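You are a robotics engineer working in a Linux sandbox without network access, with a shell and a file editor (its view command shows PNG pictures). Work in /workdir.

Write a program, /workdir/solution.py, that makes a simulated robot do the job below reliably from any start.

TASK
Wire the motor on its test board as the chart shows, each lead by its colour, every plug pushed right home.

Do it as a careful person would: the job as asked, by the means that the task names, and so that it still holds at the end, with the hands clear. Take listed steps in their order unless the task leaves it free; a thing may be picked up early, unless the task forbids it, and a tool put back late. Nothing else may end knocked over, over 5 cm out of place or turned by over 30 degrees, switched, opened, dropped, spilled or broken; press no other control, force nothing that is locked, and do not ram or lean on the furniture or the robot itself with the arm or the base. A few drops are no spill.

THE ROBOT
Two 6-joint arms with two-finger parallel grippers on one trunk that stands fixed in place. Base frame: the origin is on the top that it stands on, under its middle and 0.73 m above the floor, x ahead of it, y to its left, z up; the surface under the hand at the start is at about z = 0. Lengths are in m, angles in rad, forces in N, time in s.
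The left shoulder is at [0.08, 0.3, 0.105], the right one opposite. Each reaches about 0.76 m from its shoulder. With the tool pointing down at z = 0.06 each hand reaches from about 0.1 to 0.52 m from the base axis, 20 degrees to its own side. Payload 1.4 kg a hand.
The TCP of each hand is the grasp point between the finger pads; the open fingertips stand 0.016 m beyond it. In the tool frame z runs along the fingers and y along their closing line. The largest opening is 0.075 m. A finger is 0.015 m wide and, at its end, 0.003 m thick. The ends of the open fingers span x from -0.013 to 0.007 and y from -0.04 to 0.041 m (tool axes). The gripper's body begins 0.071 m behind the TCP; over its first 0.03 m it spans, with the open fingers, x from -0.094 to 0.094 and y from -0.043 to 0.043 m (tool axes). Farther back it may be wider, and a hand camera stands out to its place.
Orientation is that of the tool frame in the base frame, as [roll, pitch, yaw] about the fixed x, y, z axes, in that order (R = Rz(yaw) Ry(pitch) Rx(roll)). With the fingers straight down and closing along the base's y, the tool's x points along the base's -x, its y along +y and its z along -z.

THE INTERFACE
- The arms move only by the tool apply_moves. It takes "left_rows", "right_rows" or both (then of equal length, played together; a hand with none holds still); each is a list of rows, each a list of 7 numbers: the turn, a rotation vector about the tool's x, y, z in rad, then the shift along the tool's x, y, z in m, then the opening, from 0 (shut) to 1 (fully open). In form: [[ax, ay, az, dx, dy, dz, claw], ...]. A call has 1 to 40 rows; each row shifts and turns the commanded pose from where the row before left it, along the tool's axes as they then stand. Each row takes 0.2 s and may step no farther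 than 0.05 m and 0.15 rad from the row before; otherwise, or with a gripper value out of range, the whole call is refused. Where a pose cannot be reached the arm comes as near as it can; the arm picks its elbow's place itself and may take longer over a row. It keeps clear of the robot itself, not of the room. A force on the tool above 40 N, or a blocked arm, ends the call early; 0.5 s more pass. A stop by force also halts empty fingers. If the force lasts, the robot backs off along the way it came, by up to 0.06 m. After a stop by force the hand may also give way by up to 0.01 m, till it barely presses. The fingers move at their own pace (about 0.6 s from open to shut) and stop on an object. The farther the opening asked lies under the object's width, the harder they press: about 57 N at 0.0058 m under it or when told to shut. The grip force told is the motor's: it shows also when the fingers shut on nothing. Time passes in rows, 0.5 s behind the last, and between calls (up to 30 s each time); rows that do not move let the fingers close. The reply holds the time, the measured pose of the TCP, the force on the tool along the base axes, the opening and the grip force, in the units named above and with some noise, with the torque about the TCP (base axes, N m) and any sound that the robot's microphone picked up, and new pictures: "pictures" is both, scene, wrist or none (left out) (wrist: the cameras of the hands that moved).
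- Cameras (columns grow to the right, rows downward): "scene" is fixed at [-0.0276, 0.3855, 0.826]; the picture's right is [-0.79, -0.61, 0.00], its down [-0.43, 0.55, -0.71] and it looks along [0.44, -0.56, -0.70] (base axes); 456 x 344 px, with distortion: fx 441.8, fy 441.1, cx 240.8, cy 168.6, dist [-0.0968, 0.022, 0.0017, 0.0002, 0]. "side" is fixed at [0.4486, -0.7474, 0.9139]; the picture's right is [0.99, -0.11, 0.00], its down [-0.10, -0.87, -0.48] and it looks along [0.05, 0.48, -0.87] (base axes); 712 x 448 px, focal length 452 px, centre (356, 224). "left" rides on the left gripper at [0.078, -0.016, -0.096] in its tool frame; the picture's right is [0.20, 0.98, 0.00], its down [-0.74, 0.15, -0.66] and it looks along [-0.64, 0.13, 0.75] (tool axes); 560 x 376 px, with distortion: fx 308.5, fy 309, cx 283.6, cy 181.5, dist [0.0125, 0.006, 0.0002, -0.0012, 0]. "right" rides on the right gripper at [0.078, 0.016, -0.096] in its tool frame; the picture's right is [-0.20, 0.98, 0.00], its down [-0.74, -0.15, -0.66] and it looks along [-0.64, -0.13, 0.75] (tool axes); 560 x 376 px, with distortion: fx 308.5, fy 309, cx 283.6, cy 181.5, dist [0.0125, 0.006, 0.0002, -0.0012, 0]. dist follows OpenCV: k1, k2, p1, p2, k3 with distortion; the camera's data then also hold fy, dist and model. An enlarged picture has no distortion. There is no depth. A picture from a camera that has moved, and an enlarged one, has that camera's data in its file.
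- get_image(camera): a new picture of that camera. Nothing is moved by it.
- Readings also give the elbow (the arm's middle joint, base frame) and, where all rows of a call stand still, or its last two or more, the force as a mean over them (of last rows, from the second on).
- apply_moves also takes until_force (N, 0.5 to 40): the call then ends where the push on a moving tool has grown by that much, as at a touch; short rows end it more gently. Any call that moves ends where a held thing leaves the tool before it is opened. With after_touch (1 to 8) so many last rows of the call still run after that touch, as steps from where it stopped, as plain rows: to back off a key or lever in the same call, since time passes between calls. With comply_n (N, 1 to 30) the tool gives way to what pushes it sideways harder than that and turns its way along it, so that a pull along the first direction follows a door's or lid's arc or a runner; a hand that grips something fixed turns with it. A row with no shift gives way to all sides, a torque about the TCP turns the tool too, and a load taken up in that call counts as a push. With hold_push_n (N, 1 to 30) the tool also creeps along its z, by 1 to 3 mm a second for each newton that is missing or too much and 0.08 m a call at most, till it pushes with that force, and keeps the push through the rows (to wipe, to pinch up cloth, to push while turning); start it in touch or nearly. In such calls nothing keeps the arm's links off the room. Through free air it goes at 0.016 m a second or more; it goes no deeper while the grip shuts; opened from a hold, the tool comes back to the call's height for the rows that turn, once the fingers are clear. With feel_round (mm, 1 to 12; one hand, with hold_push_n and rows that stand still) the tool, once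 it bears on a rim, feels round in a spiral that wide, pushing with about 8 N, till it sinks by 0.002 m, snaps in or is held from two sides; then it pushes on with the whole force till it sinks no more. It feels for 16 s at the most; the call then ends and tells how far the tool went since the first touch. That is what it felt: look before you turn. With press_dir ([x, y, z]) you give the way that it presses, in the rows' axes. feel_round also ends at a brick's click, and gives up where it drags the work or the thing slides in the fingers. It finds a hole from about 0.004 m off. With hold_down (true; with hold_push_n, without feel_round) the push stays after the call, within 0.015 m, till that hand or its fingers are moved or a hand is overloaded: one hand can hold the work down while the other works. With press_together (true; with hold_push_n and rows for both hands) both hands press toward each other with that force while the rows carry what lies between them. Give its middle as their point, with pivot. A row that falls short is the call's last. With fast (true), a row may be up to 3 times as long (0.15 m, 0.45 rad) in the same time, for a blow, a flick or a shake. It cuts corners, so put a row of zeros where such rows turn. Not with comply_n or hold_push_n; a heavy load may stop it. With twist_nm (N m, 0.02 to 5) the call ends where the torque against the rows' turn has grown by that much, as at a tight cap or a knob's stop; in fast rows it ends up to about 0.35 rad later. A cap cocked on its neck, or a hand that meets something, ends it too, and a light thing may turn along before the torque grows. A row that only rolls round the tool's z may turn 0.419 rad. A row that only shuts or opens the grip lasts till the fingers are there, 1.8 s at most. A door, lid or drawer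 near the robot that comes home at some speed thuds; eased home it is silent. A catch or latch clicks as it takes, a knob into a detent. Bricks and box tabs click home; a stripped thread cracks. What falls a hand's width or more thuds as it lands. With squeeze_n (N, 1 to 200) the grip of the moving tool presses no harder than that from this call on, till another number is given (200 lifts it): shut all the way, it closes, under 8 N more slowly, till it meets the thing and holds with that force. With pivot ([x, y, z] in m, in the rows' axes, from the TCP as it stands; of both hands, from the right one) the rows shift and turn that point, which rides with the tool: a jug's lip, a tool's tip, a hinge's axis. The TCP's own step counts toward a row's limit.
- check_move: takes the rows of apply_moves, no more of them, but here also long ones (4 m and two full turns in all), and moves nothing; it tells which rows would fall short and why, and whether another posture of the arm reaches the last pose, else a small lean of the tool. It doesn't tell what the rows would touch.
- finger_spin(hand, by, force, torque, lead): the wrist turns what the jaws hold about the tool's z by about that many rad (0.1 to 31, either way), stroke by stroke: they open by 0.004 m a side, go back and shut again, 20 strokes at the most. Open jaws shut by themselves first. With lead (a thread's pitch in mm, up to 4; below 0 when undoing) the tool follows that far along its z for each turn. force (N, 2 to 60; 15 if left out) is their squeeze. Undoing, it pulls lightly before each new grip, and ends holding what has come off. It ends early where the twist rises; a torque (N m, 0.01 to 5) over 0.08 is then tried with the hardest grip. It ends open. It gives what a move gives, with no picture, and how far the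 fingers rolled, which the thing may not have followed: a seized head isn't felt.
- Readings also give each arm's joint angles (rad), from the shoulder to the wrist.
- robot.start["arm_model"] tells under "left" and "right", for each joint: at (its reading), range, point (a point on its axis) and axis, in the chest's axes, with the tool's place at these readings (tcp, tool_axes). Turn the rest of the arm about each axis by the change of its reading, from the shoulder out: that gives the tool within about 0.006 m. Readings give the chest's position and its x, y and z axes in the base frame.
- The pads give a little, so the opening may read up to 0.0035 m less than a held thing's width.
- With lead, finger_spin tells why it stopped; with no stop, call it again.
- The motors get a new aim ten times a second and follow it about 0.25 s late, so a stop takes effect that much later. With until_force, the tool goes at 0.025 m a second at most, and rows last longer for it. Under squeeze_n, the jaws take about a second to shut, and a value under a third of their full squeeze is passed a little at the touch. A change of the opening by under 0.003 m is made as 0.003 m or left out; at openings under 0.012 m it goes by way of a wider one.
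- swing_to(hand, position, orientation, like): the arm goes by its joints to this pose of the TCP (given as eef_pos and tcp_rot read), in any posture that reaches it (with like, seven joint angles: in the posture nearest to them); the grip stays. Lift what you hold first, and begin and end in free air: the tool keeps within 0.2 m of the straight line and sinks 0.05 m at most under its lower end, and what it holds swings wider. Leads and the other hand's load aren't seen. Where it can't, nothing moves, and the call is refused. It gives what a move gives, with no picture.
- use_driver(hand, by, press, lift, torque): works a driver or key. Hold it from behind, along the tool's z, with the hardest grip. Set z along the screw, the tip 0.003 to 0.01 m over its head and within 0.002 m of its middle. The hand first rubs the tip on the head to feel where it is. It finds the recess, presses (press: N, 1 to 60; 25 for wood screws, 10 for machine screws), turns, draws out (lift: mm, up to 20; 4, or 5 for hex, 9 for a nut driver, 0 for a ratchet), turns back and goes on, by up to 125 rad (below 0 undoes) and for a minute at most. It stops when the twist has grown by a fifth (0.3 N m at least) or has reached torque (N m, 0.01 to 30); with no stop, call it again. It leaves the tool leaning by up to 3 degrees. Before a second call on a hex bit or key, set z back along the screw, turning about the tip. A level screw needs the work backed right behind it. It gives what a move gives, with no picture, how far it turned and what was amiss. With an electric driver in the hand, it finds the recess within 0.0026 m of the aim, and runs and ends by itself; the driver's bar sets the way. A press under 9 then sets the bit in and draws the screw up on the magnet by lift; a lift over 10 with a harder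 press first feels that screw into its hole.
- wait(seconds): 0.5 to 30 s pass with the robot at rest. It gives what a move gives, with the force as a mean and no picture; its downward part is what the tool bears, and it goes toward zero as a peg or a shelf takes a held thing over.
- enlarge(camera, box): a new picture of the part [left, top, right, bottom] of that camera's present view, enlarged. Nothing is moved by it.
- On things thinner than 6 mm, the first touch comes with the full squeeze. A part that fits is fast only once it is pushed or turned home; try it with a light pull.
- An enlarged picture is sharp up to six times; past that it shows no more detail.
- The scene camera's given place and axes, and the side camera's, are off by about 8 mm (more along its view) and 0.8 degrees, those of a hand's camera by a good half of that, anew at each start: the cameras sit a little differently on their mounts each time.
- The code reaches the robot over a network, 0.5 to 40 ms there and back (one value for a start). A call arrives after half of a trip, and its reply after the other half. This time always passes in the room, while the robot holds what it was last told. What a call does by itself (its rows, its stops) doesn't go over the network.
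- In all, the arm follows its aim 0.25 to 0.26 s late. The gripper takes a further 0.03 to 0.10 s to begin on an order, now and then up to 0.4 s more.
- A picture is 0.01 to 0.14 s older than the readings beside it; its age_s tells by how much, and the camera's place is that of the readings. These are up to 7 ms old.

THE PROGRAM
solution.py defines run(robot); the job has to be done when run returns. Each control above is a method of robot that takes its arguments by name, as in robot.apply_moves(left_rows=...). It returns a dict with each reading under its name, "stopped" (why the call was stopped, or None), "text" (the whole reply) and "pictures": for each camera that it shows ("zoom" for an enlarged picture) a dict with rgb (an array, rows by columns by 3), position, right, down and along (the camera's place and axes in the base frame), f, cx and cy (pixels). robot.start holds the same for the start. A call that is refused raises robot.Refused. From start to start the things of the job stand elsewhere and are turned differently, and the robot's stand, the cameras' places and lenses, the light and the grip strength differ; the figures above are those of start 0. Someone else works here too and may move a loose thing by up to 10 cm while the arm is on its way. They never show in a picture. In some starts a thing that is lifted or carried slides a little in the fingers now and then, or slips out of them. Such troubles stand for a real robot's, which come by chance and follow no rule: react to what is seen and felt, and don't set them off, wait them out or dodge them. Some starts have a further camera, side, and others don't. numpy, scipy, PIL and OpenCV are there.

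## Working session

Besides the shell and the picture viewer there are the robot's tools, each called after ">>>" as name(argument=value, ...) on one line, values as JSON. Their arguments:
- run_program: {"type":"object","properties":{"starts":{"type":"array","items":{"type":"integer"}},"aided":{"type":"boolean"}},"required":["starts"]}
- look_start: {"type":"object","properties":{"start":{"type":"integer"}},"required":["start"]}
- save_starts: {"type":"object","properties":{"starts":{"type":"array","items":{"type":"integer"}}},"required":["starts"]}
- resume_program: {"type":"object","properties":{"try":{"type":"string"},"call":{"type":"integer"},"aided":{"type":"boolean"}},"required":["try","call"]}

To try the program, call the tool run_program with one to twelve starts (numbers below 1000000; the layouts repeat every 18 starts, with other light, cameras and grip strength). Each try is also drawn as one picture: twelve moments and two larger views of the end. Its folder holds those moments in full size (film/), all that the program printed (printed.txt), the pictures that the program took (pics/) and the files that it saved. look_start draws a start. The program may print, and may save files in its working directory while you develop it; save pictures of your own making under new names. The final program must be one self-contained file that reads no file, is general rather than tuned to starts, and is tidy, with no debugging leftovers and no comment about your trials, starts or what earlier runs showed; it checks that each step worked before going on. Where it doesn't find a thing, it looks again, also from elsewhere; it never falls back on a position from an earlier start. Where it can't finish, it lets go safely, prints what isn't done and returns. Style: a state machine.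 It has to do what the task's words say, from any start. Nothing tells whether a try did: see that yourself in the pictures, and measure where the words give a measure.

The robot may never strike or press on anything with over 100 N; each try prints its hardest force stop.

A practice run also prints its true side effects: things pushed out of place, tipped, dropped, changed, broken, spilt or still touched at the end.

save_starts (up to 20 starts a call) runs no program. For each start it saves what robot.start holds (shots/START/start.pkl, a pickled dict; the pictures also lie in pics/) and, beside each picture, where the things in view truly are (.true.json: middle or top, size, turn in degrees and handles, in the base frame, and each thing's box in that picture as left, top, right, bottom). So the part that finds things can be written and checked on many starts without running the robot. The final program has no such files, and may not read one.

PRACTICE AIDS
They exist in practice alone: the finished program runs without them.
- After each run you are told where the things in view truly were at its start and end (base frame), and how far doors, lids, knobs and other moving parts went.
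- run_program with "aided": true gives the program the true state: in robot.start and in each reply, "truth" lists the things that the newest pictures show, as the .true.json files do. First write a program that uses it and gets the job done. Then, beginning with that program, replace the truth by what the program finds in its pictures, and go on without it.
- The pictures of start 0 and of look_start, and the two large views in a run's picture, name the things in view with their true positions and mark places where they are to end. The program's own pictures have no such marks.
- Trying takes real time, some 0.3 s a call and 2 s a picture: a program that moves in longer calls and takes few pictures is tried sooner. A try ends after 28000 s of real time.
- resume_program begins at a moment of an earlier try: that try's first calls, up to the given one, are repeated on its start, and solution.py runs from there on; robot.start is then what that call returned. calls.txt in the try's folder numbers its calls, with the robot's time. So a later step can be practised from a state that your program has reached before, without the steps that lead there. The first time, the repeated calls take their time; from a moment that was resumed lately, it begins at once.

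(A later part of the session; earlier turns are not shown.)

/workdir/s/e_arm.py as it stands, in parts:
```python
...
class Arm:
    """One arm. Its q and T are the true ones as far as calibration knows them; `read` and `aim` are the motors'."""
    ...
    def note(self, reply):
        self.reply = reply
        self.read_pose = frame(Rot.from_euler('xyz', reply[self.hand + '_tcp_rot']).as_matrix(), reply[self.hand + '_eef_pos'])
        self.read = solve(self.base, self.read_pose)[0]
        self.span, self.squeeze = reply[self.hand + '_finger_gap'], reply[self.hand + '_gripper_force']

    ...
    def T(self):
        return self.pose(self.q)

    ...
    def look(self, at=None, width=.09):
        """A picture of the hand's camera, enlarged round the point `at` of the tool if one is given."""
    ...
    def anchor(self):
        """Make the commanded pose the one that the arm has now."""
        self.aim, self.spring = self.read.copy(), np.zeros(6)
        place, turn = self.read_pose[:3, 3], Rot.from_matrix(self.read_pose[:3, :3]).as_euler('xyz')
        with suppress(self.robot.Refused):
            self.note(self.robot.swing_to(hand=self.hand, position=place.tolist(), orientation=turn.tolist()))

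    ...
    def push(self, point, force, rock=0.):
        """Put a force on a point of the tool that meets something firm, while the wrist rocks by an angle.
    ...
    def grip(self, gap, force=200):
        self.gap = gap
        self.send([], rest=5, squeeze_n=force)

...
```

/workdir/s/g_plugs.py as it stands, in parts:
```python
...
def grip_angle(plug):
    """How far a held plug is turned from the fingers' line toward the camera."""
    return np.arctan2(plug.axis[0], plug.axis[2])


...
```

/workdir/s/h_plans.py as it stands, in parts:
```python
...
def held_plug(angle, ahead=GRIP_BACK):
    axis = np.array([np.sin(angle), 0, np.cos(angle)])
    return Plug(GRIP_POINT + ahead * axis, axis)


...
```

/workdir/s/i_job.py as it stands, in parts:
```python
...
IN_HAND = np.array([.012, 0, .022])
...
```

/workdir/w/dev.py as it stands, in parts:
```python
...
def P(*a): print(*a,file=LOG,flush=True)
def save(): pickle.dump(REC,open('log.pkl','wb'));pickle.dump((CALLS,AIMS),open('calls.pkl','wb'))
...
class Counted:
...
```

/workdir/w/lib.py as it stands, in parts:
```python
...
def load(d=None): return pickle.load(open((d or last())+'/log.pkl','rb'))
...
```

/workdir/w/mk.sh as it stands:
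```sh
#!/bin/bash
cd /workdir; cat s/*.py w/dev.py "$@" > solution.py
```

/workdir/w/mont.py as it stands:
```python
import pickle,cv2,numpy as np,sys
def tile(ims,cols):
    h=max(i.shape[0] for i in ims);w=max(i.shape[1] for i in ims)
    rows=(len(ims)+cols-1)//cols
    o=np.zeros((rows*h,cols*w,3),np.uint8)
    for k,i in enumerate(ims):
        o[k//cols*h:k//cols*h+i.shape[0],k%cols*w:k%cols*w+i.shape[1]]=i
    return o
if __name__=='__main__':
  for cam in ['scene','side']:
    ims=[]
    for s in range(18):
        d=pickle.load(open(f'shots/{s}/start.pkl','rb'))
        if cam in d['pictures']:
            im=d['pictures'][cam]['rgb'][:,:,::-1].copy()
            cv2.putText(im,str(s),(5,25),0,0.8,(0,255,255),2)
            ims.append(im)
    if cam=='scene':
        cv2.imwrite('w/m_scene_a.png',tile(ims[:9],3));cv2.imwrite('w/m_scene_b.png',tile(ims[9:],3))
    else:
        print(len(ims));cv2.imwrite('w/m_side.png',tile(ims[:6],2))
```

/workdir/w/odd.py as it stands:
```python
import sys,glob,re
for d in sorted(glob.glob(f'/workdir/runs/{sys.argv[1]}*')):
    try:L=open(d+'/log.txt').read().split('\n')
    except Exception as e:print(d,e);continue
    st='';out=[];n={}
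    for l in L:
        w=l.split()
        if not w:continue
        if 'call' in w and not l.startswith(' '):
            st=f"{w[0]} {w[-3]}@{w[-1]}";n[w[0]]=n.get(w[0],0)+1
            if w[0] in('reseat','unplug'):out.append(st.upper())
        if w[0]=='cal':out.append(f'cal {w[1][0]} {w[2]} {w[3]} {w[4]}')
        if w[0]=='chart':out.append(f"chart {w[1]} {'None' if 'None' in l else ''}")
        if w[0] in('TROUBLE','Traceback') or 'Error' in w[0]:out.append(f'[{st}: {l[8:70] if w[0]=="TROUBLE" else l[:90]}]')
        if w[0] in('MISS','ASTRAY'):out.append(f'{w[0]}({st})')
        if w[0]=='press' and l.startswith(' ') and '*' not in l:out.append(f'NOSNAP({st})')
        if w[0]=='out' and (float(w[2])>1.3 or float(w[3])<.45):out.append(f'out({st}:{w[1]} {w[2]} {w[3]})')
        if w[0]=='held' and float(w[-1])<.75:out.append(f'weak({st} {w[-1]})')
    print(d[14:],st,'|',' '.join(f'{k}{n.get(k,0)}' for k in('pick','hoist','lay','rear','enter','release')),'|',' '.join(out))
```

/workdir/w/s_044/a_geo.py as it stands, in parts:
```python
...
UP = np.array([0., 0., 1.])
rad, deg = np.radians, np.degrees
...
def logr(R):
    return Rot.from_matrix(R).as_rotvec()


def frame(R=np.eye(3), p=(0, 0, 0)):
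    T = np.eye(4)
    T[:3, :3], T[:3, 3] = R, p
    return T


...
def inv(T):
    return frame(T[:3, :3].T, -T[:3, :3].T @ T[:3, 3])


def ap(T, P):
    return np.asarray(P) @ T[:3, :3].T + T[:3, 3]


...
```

```bash
cd /workdir/w; cat t31.py | head -40; cat > t41.py <<'E'
exec(open('lib.py').read())
d=sorted(glob.glob(f'/workdir/runs/{sys.argv[1]}*'))[0];C,A=pickle.load(open(d+'/calls.pkl','rb'));A={a[0]:a for a in A}
rg=list(zip(*[iter(map(int,sys.argv[2:]))]*2))
for lo,hi in rg:
  p0=None
  for n,name,k,odd,r in C:
    if lo<=n<=hi:
        h='left' if 'left_rows' in k or k.get('hand')=='left' else 'right';T=frame(Rot.from_euler('xyz',r[h+'_tcp_rot']).as_matrix(),r[h+'_eef_pos'])
        if p0 is None:p0=T
        a=A.get(n)
        print(n,k.get(h+'_rows'),((T-p0)[:3,3]*1000).round(1),deg(logr(T[:3,:3]@p0[:3,:3].T)).round(1),'F',r[h+'_contact_force'],r[h+'_wrist_torque'],a and ((a[1]-a[2]-a[3])*1000).round(0),[o[:40] for o in odd if 'snap' in o or 'stop' in o])
  print()
E
python3 t41.py 047_start18 165 181 299 335
```

```text
exec(open('lib.py').read())
import re
rows=[]
for d in sorted(glob.glob('../runs/04[2-9]*')):
    if len(sys.argv)>1 and d[8:11] not in sys.argv:continue
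    try:C,A=pickle.load(open(d+'/calls.pkl','rb'))
    except:continue
    Cn={c[0]:c for c in C};al=None;prev=''
    for l in open(d+'/log.txt'):
        w=l.replace('[',' ').replace(']',' ').split()
        if l.startswith('  held') or l.startswith('  joint'):al=float(w[4]);tip=w[1:4]
        if l[0]!=' ' and 'call' in l:
            if w[0]=='press':n0=int(w[-1]);sock=w[2];re_=prev=='reseat'
            prev=w[0]
        if l.startswith('  press') and not re_:
            st=[x for x in w if ':' in x];k=next((i for i,x in enumerate(st) if '*' in x),None)
            i=(k-1 if k else 0) if k is not None else min(4,len(st)-1)
            if n0+2*i+2 not in Cn or not st:continue
            c=Cn[n0+2*i+2];h='left' if 'left_rows' in c[2] else 'right';r=c[4]
            R=Rot.from_euler('xyz',r[h+'_tcp_rot']).as_matrix();x=unit(R[:,0]*[1,1,0]);Bm=np.c_[x,np.cross(UP,x),UP]
            off=np.array(w[-6:],float)
            rows.append((k is None,d[8:],sock,al,15+3*i,(np.array(r[h+'_contact_force'])@Bm).round(1),(np.array(r[h+'_wrist_torque'])@Bm).round(2),(off[:3]@Bm).round(1),(off[3:]@Bm).round(1)))
pickle.dump(rows,open('res.pkl','wb'))
for r in rows:
    if r[0]:print('NO',*r[1:])
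for no in (False,True):
    S=[r for r in rows if r[0]==no];print(no,len(S))
    for i in (3,4,5,6,7,8):print(np.mean([r[i] for r in S],0).round(2),np.std([r[i] for r in S],0).round(2))
165 3 [0. 0. 0.] [0. 0. 0.] F [0.3, 0.2, 1.4] [0.0, 0.01, 0.01] [  2.  -7.   7. -11.  -6.   9.] []
167 6 [ 0.8  0.5 -6. ] [ 0.4 -0.3 -0.2] F [0.6, -0.5, 1.4] [-0.05, 0.01, -0.04] [  2.  -4.  15. -16.  13.   4.] []
169 3 [ 0.6  0.4 -8. ] [0.1 0.1 0. ] F [0.2, -0.2, 1.8] [-0.02, -0.05, -0.02] [  2.  12.  14.  18.  12. -11.] []
171 4 [  0.1   1.2 -10.6] [-0.   0.6  0.2] F [0.1, -0.2, 6.3] [-0.03, -0.03, -0.06] [ -1.   5.  14.  16.  13. -12.] []
173 3 [  0.1   1.5 -16.3] [-0.2  1.2  0.4] F [2.0, 0.3, 8.8] [0.0, -0.1, 0.0] [-1.  1.  3. 29. 11. -8.] []
175 3 [  0.    1.5 -18.8] [-0.3  1.5  0.4] F [-0.7, -1.2, 15.0] [0.02, -0.06, 0.0] [-1.  7. 10. 19. 13. -9.] []
177 3 [ -0.3   0.9 -24.1] [-0.5  2.   0.4] F [-1.0, 0.0, 15.3] [0.02, -0.07, -0.03] [ 2.  4.  2. 27. 10. -6.] []
179 3 [ -1.8   1.4 -25.7] [-0.6  2.1  0.5] F [-1.9, -0.3, 22.2] [0.02, -0.04, -0.04] [-3. 15.  8. 15. 15. -9.] []
181 7 [  1.7   0.7 -20.6] [-0.5  0.7  0.3] F [-0.8, -1.8, 0.5] [0.07, 0.06, 0.02] [ -1.  -3. -15. -15.  -6.  -6.] []

299 3 [0. 0. 0.] [0. 0. 0.] F [-0.4, 0.3, -0.9] [-0.03, 0.0, 0.0] [ -9.  -7.   9. -10.  13. -12.] []
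301 6 [-1.3  1.  -5.8] [ 0.5 -0.2 -0.3] F [-0.4, 0.1, 1.9] [-0.02, 0.04, 0.03] [  3. -10.  17. -18. -18.   5.] []
303 5 [-2.6  1.5 -8.9] [ 0.3  0.2 -0.2] F [1.3, 0.2, 6.3] [0.0, -0.09, 0.0] [-2.  5. 10. 15. 13. -0.] []
305 16 [ -2.9   2.3 -14.4] [-0.2  0.6 -0.1] F [0.8, 0.1, 8.9] [0.04, -0.09, 0.02] [-4. -5.  4. 24. 13. -2.] []
307 3 [ -2.8   2.  -16.8] [-0.7  1.  -0.1] F [-0.2, -0.1, 10.5] [-0.02, -0.08, 0.01] [-1.  0. 12. 11. 11.  1.] []
309 3 [ -3.3   1.9 -18. ] [-0.9  1.1  0. ] F [-0.8, -1.3, 12.6] [-0.02, -0.12, -0.01] [-2. 11. 10. 13. 13.  2.] []
311 3 [ -3.1   1.7 -20.1] [-1.2  1.3 -0. ] F [-1.7, -1.3, 15.9] [-0.01, -0.17, -0.03] [-1.  4. 11. 14. 13.  2.] []
313 3 [ -3.9   1.6 -21.1] [-1.2  1.4 -0. ] F [-1.5, -1.8, 21.5] [-0.07, -0.16, -0.03] [-4. 12. 10. 11. 15. -1.] []
315 15 [ -3.8   0.7 -22.3] [-1.6  1.5  0. ] F [-1.9, -3.0, 21.7] [-0.04, -0.18, -0.02] [-2.  8. 12. 10. 13.  3.] []
317 16 [ -5.   -0.2 -23.5] [-1.8  1.6  0.1] F [-3.0, -3.1, 25.2] [0.01, -0.23, -0.03] [-5. 12. 10.  8. 16.  1.] []
319 16 [ -5.2  -0.7 -24. ] [-1.9  1.7  0.2] F [-3.4, -3.5, 26.9] [0.0, -0.21, -0.02] [-3. 13. 12. 11. 12.  4.] []
321 16 [ -6.    0.1 -24.3] [-2.   1.8  0.5] F [-3.2, -3.4, 31.0] [0.07, -0.3, 0.0] [-8.  9. 15. 10. 14.  5.] []
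323 9 [ -0.9   2.3 -16.9] [-0.8  0.2  0.1] F [-1.5, -0.7, 1.4] [0.04, -0.05, -0.04] [ -0.  -2. -19. -12.  -7.  -8.] []
325 4 [ -0.2   2.1 -16.4] [-0.8 -0.1 -0.1] F [-1.3, -0.1, -3.2] [0.06, 0.0, 0.02] [ -0. -10. -19. -15.  -7. -10.] []
327 3 [  0.    2.1 -16.1] [-0.8 -0.1 -0.1] F [0.4, -0.7, -6.7] [0.07, 0.07, -0.01] [  1. -10. -17. -15. -10.  -9.] []
329 3 [  0.1   2.4 -15.4] [-0.8 -0.2 -0.2] F [-0.2, -1.8, -7.7] [0.09, 0.07, 0.02] [ -2. -10. -16. -17.  -6. -11.] []
331 3 [  0.3   2.3 -15.1] [-0.8 -0.2 -0.2] F [0.2, -0.8, -8.9] [0.09, 0.1, -0.01] [ -1.  -9. -17. -15.  -9. -11.] []
333 9 [  0.2   2.2 -14.5] [-0.8 -0.2 -0.2] F [0.2, -0.8, -11.3] [0.11, 0.06, 0.02] [ -1.  -7. -14. -15.  -9.  -9.] []
335 15 [23.5 23.  25.6] [ 6.5 -8.  -2.1] F [-0.4, 0.0, -0.4] [0.03, -0.02, -0.02] [-3. 27. 47. 72. 56. -5.] []
```

```bash
cd /workdir/w; cat x7.py; grep -n "NOSNAP" -o <(python3 odd.py 044) | wc -l
```

```text
def run(robot):
    st=robot.start;robot=Counted(robot);robot.start=pickle.load(open('/workdir/shots/1/start.pkl','rb'))
    arm=Arm(robot,'right');arm.note(st);arm.offset=rad(np.array([-3.238,0.731,-0.716,4.724,0.312,-0.157]));arm.gap=0
    held=held_plug(rad(39),DEEP_GRIP);arm.anchor();t0=ap(arm.T,held.tip)
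    def aim_for(force):
        spring=arm.bend(arm.q,held.tip,-force*UP);change=spring-arm.spring
        lead=np.clip(arm.aim-arm.read-arm.spring,*arm.lag)
        lead=np.where(change>.002,arm.lag[1],np.where(change<-.002,arm.lag[0],lead))
        arm.spring=spring
        return arm.read+lead+spring+arm.sag*STIFFNESS*change
    def push(*forces,rest=2,pace=.5,hold=0,**o):
        if arm.aim is None:arm.anchor()
        aims=[aim_for(f) for f in forces];off=np.linalg.norm((arm.pose(aims[0])-arm.pose(arm.read))[:3,3])
        try:h=arm.send([aims[0]]*hold+aims,pace=pace,rest=rest,**o);ok=True
        except Stopped as e:h=str(e);ok=False
        P('  ',forces,'off',round(off*1000),'tip',((ap(arm.T,held.tip)-t0)*1000).round(1),arm.reply['right_contact_force'],arm.reply['right_wrist_torque'],'snap' in h,'' if ok else h[:70])
        return ok
    def home():
        push(0);push(0)
        if (ap(arm.T,held.tip)-t0)[2]>.012:return True
        for f in (6,12,18):push(f)
        push(0);push(0)
    def out():return (ap(arm.T,held.tip)-t0)[2]>.007
    P('comply')
    for f in (3,5,7,9,11,13):
        if not push(-f,comply_n=30) or out():break
    if home():return
    P('held pulse')
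    for f in (7,9,11,13,15,17):
        if not push(-f,-2,rest=1,pace=.6,hold=5) or out():break
    home()
21
```

```bash
cd /workdir/w; cat > x9.py <<'E'
def run(robot):
    st=robot.start;robot=Counted(robot);robot.start=pickle.load(open('/workdir/shots/1/start.pkl','rb'))
    hand=min(('left','right'),key=lambda h:st[h+'_finger_gap']+st[h+'_eef_pos'][2])
    arm=Arm(robot,hand);arm.note(st);arm.gap=0
    R=arm.T[:3,:3];held=held_plug(np.arctan2(-R[2,0],-R[2,2]));arm.anchor();T0=arm.T;t0=ap(arm.T,held.tip)
    def log(t,h=''):P(t,((ap(arm.T,held.tip)-t0)*1000).round(1),deg(logr((inv(T0)@arm.T)[:3,:3])).round(1),arm.reply[hand+'_contact_force'],arm.reply[hand+'_wrist_torque'],'SNAP'*('snap' in h),arm.span)
    def bear(f,rock=0):h=arm.push(held.tip,-f*UP,rock);log(f,h);return 'snap' in h
    P(hand,deg(grip_angle(held)))
    for k in range(3):
        bear(1.5);arm.look(IN_HAND,.1);keep2(arm,'before')
        if k<2:arm.grip(0,1)
        else:arm.grip(.018)
        log('loose');arm.look(IN_HAND,.1);keep2(arm,'loose');arm.grip(0);log('tight')
        if any(bear(f) for f in (5,9,11.5,14,16.5,19)):break
    save()
def keep2(arm,t):REC.append(dict(tag='film',im=LAST[0].whole.astype('u1'),text=t))
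E
cd ..; bash w/mk.sh w/x9.py; for r in 32 16 24 18; do grep -n -B1 "^  press" runs/044_start$r/log.txt | grep -A1 "call" | grep -B1 -v -E '\*|call|^--' | cut -c1-150; done
```

```text
94-press blue U2 call 421
95:  press 15:11.4/7.5 18:11.8/10.4 21:12.4/12.4 24:13.1/13.7 27:13.8/15.3 30:14.7/18.4 33:15.4/19.1 36:17.3/22.1 [ 4.2 -0.7 17.3 -0.  -0.8 -0.4]
--
106-press blue U2 call 472
107:  press 15:11.4/11.2 18:11.9/14.3 21:12.6/14.6 24:13.2/17.7 27:13.4/18.9 30:14.8/21.0 33:15.7/23.6 36:16.3/25.5 [ 3.6 -0.3 16.3 -0.4 -1.2 -0.5]
--
119-press blue U2 call 519
120:  press 15:11.4/7.1 18:12.1/11.0 21:12.5/15.3 24:12.9/17.1 27:13.2/20.4 30:14.4/21.6 33:15.4/21.9 36:16.0/22.9 [ 3.3 -1.3 16.  -0.1 -1.  -0. ]
--
278-press green PE call 1079
279:  press 15:11.6/7.7 18:11.7/10.1 21:11.8/12.0 24:13.0/14.3 27:13.5/15.1 30:14.4/17.3 33:15.7/20.1 36:17.5/21.9 [ 4.7  0.4 17.5  0.1 -0.9  0.5]
--
419-press white Z2 call 1664
420:  press 15:13.1/16.3 18:13.6/17.7 21:14.9/21.2 24:16.8/22.5 27:17.5/25.0 30:18.0/28.1 33:18.2/30.0 36:18.8/32.4 [ 7.4 -2.6 18.8 -1.8 -2.5  0.4]
--
442-press white Z2 call 1742
443:  press 15:12.2/13.8 18:12.6/18.1 21:13.4/20.2 24:15.3/21.2 27:16.2/23.7 30:16.8/24.9 33:17.4/29.3 36:17.8/30.7 [ 8.  -3.4 17.8 -1.8 -1.5  0.8]
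--
490-press white Z2 call 1906
491:  press 15:12.6/9.9 18:13.9/11.7 21:16.3/14.4 24:18.3/15.4 27:19.3/18.0 30:21.4/20.3 33:21.9/22.3 36:22.4/24.9 [ 7.  -2.9 22.4 -0.7 -1.8  0.2]
172-press blue N call 765
173:  press 15:12.0/13.6 18:12.5/15.2 21:13.4/19.1 24:14.3/20.8 27:16.3/22.8 30:16.4/27.3 33:16.7/29.6 36:17.2/31.1 [ 8.6 -0.4 17.2 -0.5 -2.1  0.1]
--
275-press green PE call 1121
276:  press 15:11.3/9.4 18:11.8/10.7 21:12.6/12.2 24:13.7/13.9 27:14.8/17.1 30:15.5/18.1 33:16.5/21.0 36:18.1/21.9 [ 4.8  0.7 18.1  0.2 -0.8  0.3]
--
287-press green PE call 1162
288:  press 15:11.8/11.2 18:12.7/12.1 21:12.7/13.3 24:14.2/15.7 27:15.1/18.1 30:15.8/19.5 33:17.4/20.2 36:18.1/22.7 [ 5.   0.4 18.1  0.2 -1.3 -0.5]
--
299-press green PE call 1209
300:  press 15:11.0/5.4 18:11.5/10.7 21:11.9/14.2 24:13.5/15.6 27:13.6/18.7 30:14.2/18.6 33:16.0/21.4 36:16.6/22.6 [ 4.5 -0.8 16.6 -0.2 -0.9 -0. ]
145-press white E call 544
146:  press 15:9.5/11.9 18:9.8/13.1 21:11.1/16.3 24:11.3/18.4 27:12.4/19.9 30:13.4/21.0 33:13.8/24.0 36:14.1/27.2 [ 4.8  8.2 14.1  2.5 -2.3  1.6]
--
157-press white E call 589
158:  press 15:11.1/16.8 18:11.8/18.4 21:12.5/21.7 24:14.2/23.7 27:14.7/25.1 30:15.1/27.1 33:15.4/29.9 36:16.0/32.0 [ 4.1  6.7 16.   2.3 -1.6  0.9]
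--
479-press green E call 1573
480:  press 15:12.0/9.2 18:12.4/11.9 21:12.6/15.8 24:13.4/18.6 27:15.6/20.0 30:16.0/21.1 33:16.3/23.6 36:16.6/27.7 [ 2.5  8.2 16.6  1.9 -0.4 -0. ]
392-press white Z2 call 1329
393:  press 15:11.8/14.1 18:13.7/17.7 21:14.4/18.5 24:16.7/22.6 27:17.0/25.5 30:17.6/28.0 33:17.9/30.0 36:18.4/33.5 [ 7.5 -1.4 18.4  0.2 -3.1 -1.1]
--
414-press white Z2 call 1406
415:  press 15:12.9/17.9 18:14.0/20.7 21:16.9/22.2 24:17.4/25.4 27:17.6/27.0 30:18.1/31.8 33:18.7/33.3 36:19.2/36.0 [ 8.1 -3.6 19.2 -0.4 -2.4 -0.8]
--
517-press white Z2 call 1719
518:  press 15:9.4/16.5 18:10.4/19.1 21:12.7/22.2 24:13.2/25.4 27:13.8/26.6 30:14.2/29.1 33:14.6/32.8 36:15.1/34.9 [ 6.3 -2.5 15.1  0.2 -2.3 -0.3]
```

>>> resume_program(try="047_start18", call=321)

```text
start 18: the program ran to its end; ended at 406 s after 55 calls; force stops 0; side effects: tb green lead b is still touched; tb green lead is still touched; picture: runs/048_start18/film.png
truly, at the start (base frame, m): brown lead middle [0.694, -0.322, 0.002]; brown plug middle [0.597, -0.26, 0.006], turned 55.0 degrees; brown plug middle [0.621, -0.233, 0.006], turned 50.0 degrees; blue lead middle [0.467, -0.482, 0.002]; blue plug middle [0.357, -0.451, 0.006], turned 67.0 degrees; blue plug middle [0.372, -0.418, 0.006], turned 67.0 degrees; green lead middle [0.72, -0.214, 0.002]; green plug middle [0.657, -0.118, 0.006], turned 30.0 degrees; red lead middle [0.623, -0.364, 0.002]; red plug middle [0.53, -0.297, 0.006], turned 117.0 degrees; red plug middle [0.555, -0.272, 0.006], turned -141.0 degrees; white lead middle [0.555, -0.437, 0.002]; white plug middle [0.476, -0.354, 0.006], turned 41.0 degrees; white plug middle [0.505, -0.334, 0.006], turned 37.0 degrees; motor test board middle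 [0.353, -0.159, 0.048], turned -47.0 degrees; wiring chart middle [0.481, 0.08, 0.133], turned -37.0 degrees
truly, at the end (base frame, m): brown lead middle [0.692, -0.323, 0.002]; brown plug middle [0.597, -0.26, 0.006], turned 51.0 degrees; brown plug middle [0.617, -0.237, 0.006], turned -134.0 degrees; blue lead middle [0.467, -0.482, 0.002]; blue plug middle [0.357, -0.451, 0.006], turned 67.0 degrees; blue plug middle [0.372, -0.418, 0.006], turned 73.0 degrees; green lead middle [0.27, -0.143, 0.075]; green plug middle [0.3, -0.219, 0.061], turned -166.0 degrees; green plug middle [0.221, -0.134, 0.063], turned -180.0 degrees; red lead middle [0.622, -0.366, 0.002]; red plug middle [0.53, -0.297, 0.006], turned 121.0 degrees; red plug middle [0.554, -0.273, 0.006], turned -141.0 degrees; white lead middle [0.555, -0.437, 0.002]; white plug middle [0.476, -0.353, 0.006], turned 36.0 degrees; white plug middle [0.505, -0.334, 0.006], turned 38.0 degrees; motor test board middle [0.353, -0.159, 0.048], turned -47.0 degrees
```

```bash
cd /workdir; cat runs/048_start18/log.txt | head -100; ls runs/048_start18; wc -l s/*
```

```text
right 34.98827458168972
1.5 [-0.1  0.   0. ] [ 0.  -0.  -0.1] [-0.2, -1.4, 6.0] [0.0, -0.03, -0.01]  0.0105
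loose [ 0.  -0.2 -0.1] [ 0.1 -0.   0. ] [-0.8, -1.1, 4.7] [-0.02, -0.05, 0.0]  0.0114
tight [-0.2  0.   0. ] [ 0.  -0.  -0.1] [-0.3, -0.3, 5.8] [0.02, -0.05, 0.06]  0.0105
5 [-0.8  0.3 -0.5] [-0.   0.2 -0.2] [0.0, -1.6, 8.5] [0.04, -0.09, 0.0]  0.0105
9 [-1.7 -0.1 -2.3] [ 0.1  0.6 -0.4] [-1.3, -0.6, 11.3] [0.07, -0.14, -0.05]  0.0105
11.5 [-2.  -0.1 -3. ] [ 0.1  0.7 -0.6] [-1.5, -1.6, 16.0] [0.03, -0.12, -0.01]  0.0105
14 [-2.2 -1.1 -3.5] [ 0.3  0.8 -0.5] [-2.8, -2.2, 17.7] [0.03, -0.17, -0.07]  0.0105
16.5 [-2.9 -1.2 -3.6] [ 0.2  0.9 -0.7] [-2.3, -3.1, 19.9] [0.04, -0.22, -0.03]  0.0105
19 [-3.5 -3.1 -5.4] [ 0.5  1.3 -0.8] [-2.6, -2.8, 21.9] [0.05, -0.21, -0.07]  0.0105
1.5 [ 1.2 -0.3  1. ] [ 0.1 -0.3 -0.2] [1.3, 0.5, -1.8] [0.06, -0.01, -0.03]  0.0105
loose [ 1.5 -0.8  1.2] [ 0.2 -0.3 -0.2] [-0.5, 1.9, -1.5] [0.03, 0.02, -0.02]  0.0114
tight [ 1.5 -0.7  1.1] [ 0.1 -0.3 -0.2] [-0.5, -0.2, -2.2] [0.0, 0.02, -0.02]  0.0105
5 [-0.7 -0.1 -0. ] [-0.1  0.1 -0.4] [-0.7, -0.3, 8.7] [0.01, -0.08, -0.01]  0.0105
9 [-0.9 -1.  -2.1] [ 0.2  0.5 -0.6] [-1.4, -1.2, 12.2] [0.02, -0.11, -0.03]  0.0105
11.5 [-1.5 -0.8 -2.4] [ 0.1  0.7 -0.8] [-2.7, -1.7, 15.2] [0.05, -0.12, -0.03]  0.0105
14 [-1.3 -1.4 -2.6] [ 0.2  0.7 -0.8] [-1.5, -1.2, 18.8] [0.06, -0.12, -0.04]  0.0105
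16.5 [-2.6 -1.1 -3.4] [ 0.1  0.8 -1.1] [-3.2, -3.3, 20.6] [0.03, -0.16, 0.0]  0.0105
19 [-3.9 -3.1 -5.4] [ 0.3  1.2 -1.3] [-3.7, -2.9, 22.5] [0.07, -0.19, -0.02]  0.0105
1.5 [ 1.  -0.5  1. ] [-0.1 -0.4 -0.6] [-0.7, -0.6, -1.4] [0.09, -0.03, -0.02]  0.0105
loose [ 1.4 -0.8  1. ] [ 0.1 -0.4 -0.4] [-1.4, -0.5, 0.0] [0.03, -0.02, 0.01]  0.0175
tight [ 1.4 -0.8  1.1] [ 0.1 -0.4 -0.6] [-1.0, -0.5, -0.3] [0.03, -0.03, 0.02]  0.0105
5 [-0.2 -0.3 -0. ] [-0.2  0.1 -0.8] [-1.3, -1.3, 8.8] [0.02, -0.07, -0.02]  0.0105
9 [-1.2 -0.6 -2.1] [ 0.   0.5 -1.1] [-0.2, -1.0, 12.1] [0.07, -0.09, -0.02]  0.0105
11.5 [-1.6 -0.5 -2.6] [-0.   0.6 -1.3] [-2.4, -1.4, 16.2] [0.02, -0.12, -0.02]  0.0105
14 [-1.4 -1.4 -2.8] [ 0.1  0.7 -1.2] [-2.3, -1.9, 17.6] [0.06, -0.14, -0.05]  0.0105
16.5 [-2.5 -1.2 -3.7] [ 0.   0.8 -1.5] [-2.5, -1.9, 21.5] [0.07, -0.16, -0.05]  0.0105
19 [-3.4 -3.4 -5.4] [ 0.3  1.2 -1.7] [-3.0, -2.4, 22.4] [0.08, -0.2, -0.05]  0.0105
calls.pkl
calls.txt
film
film.png
log.pkl
log.txt
pics
printed.txt
solution.py
   113 s/a_geo.py
    75 s/b_view.py
   144 s/c_board.py
    55 s/d_room.py
   317 s/e_arm.py
   102 s/f_calib.py
   219 s/g_plugs.py
   178 s/h_plans.py
   800 s/i_job.py
  2003 total
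```

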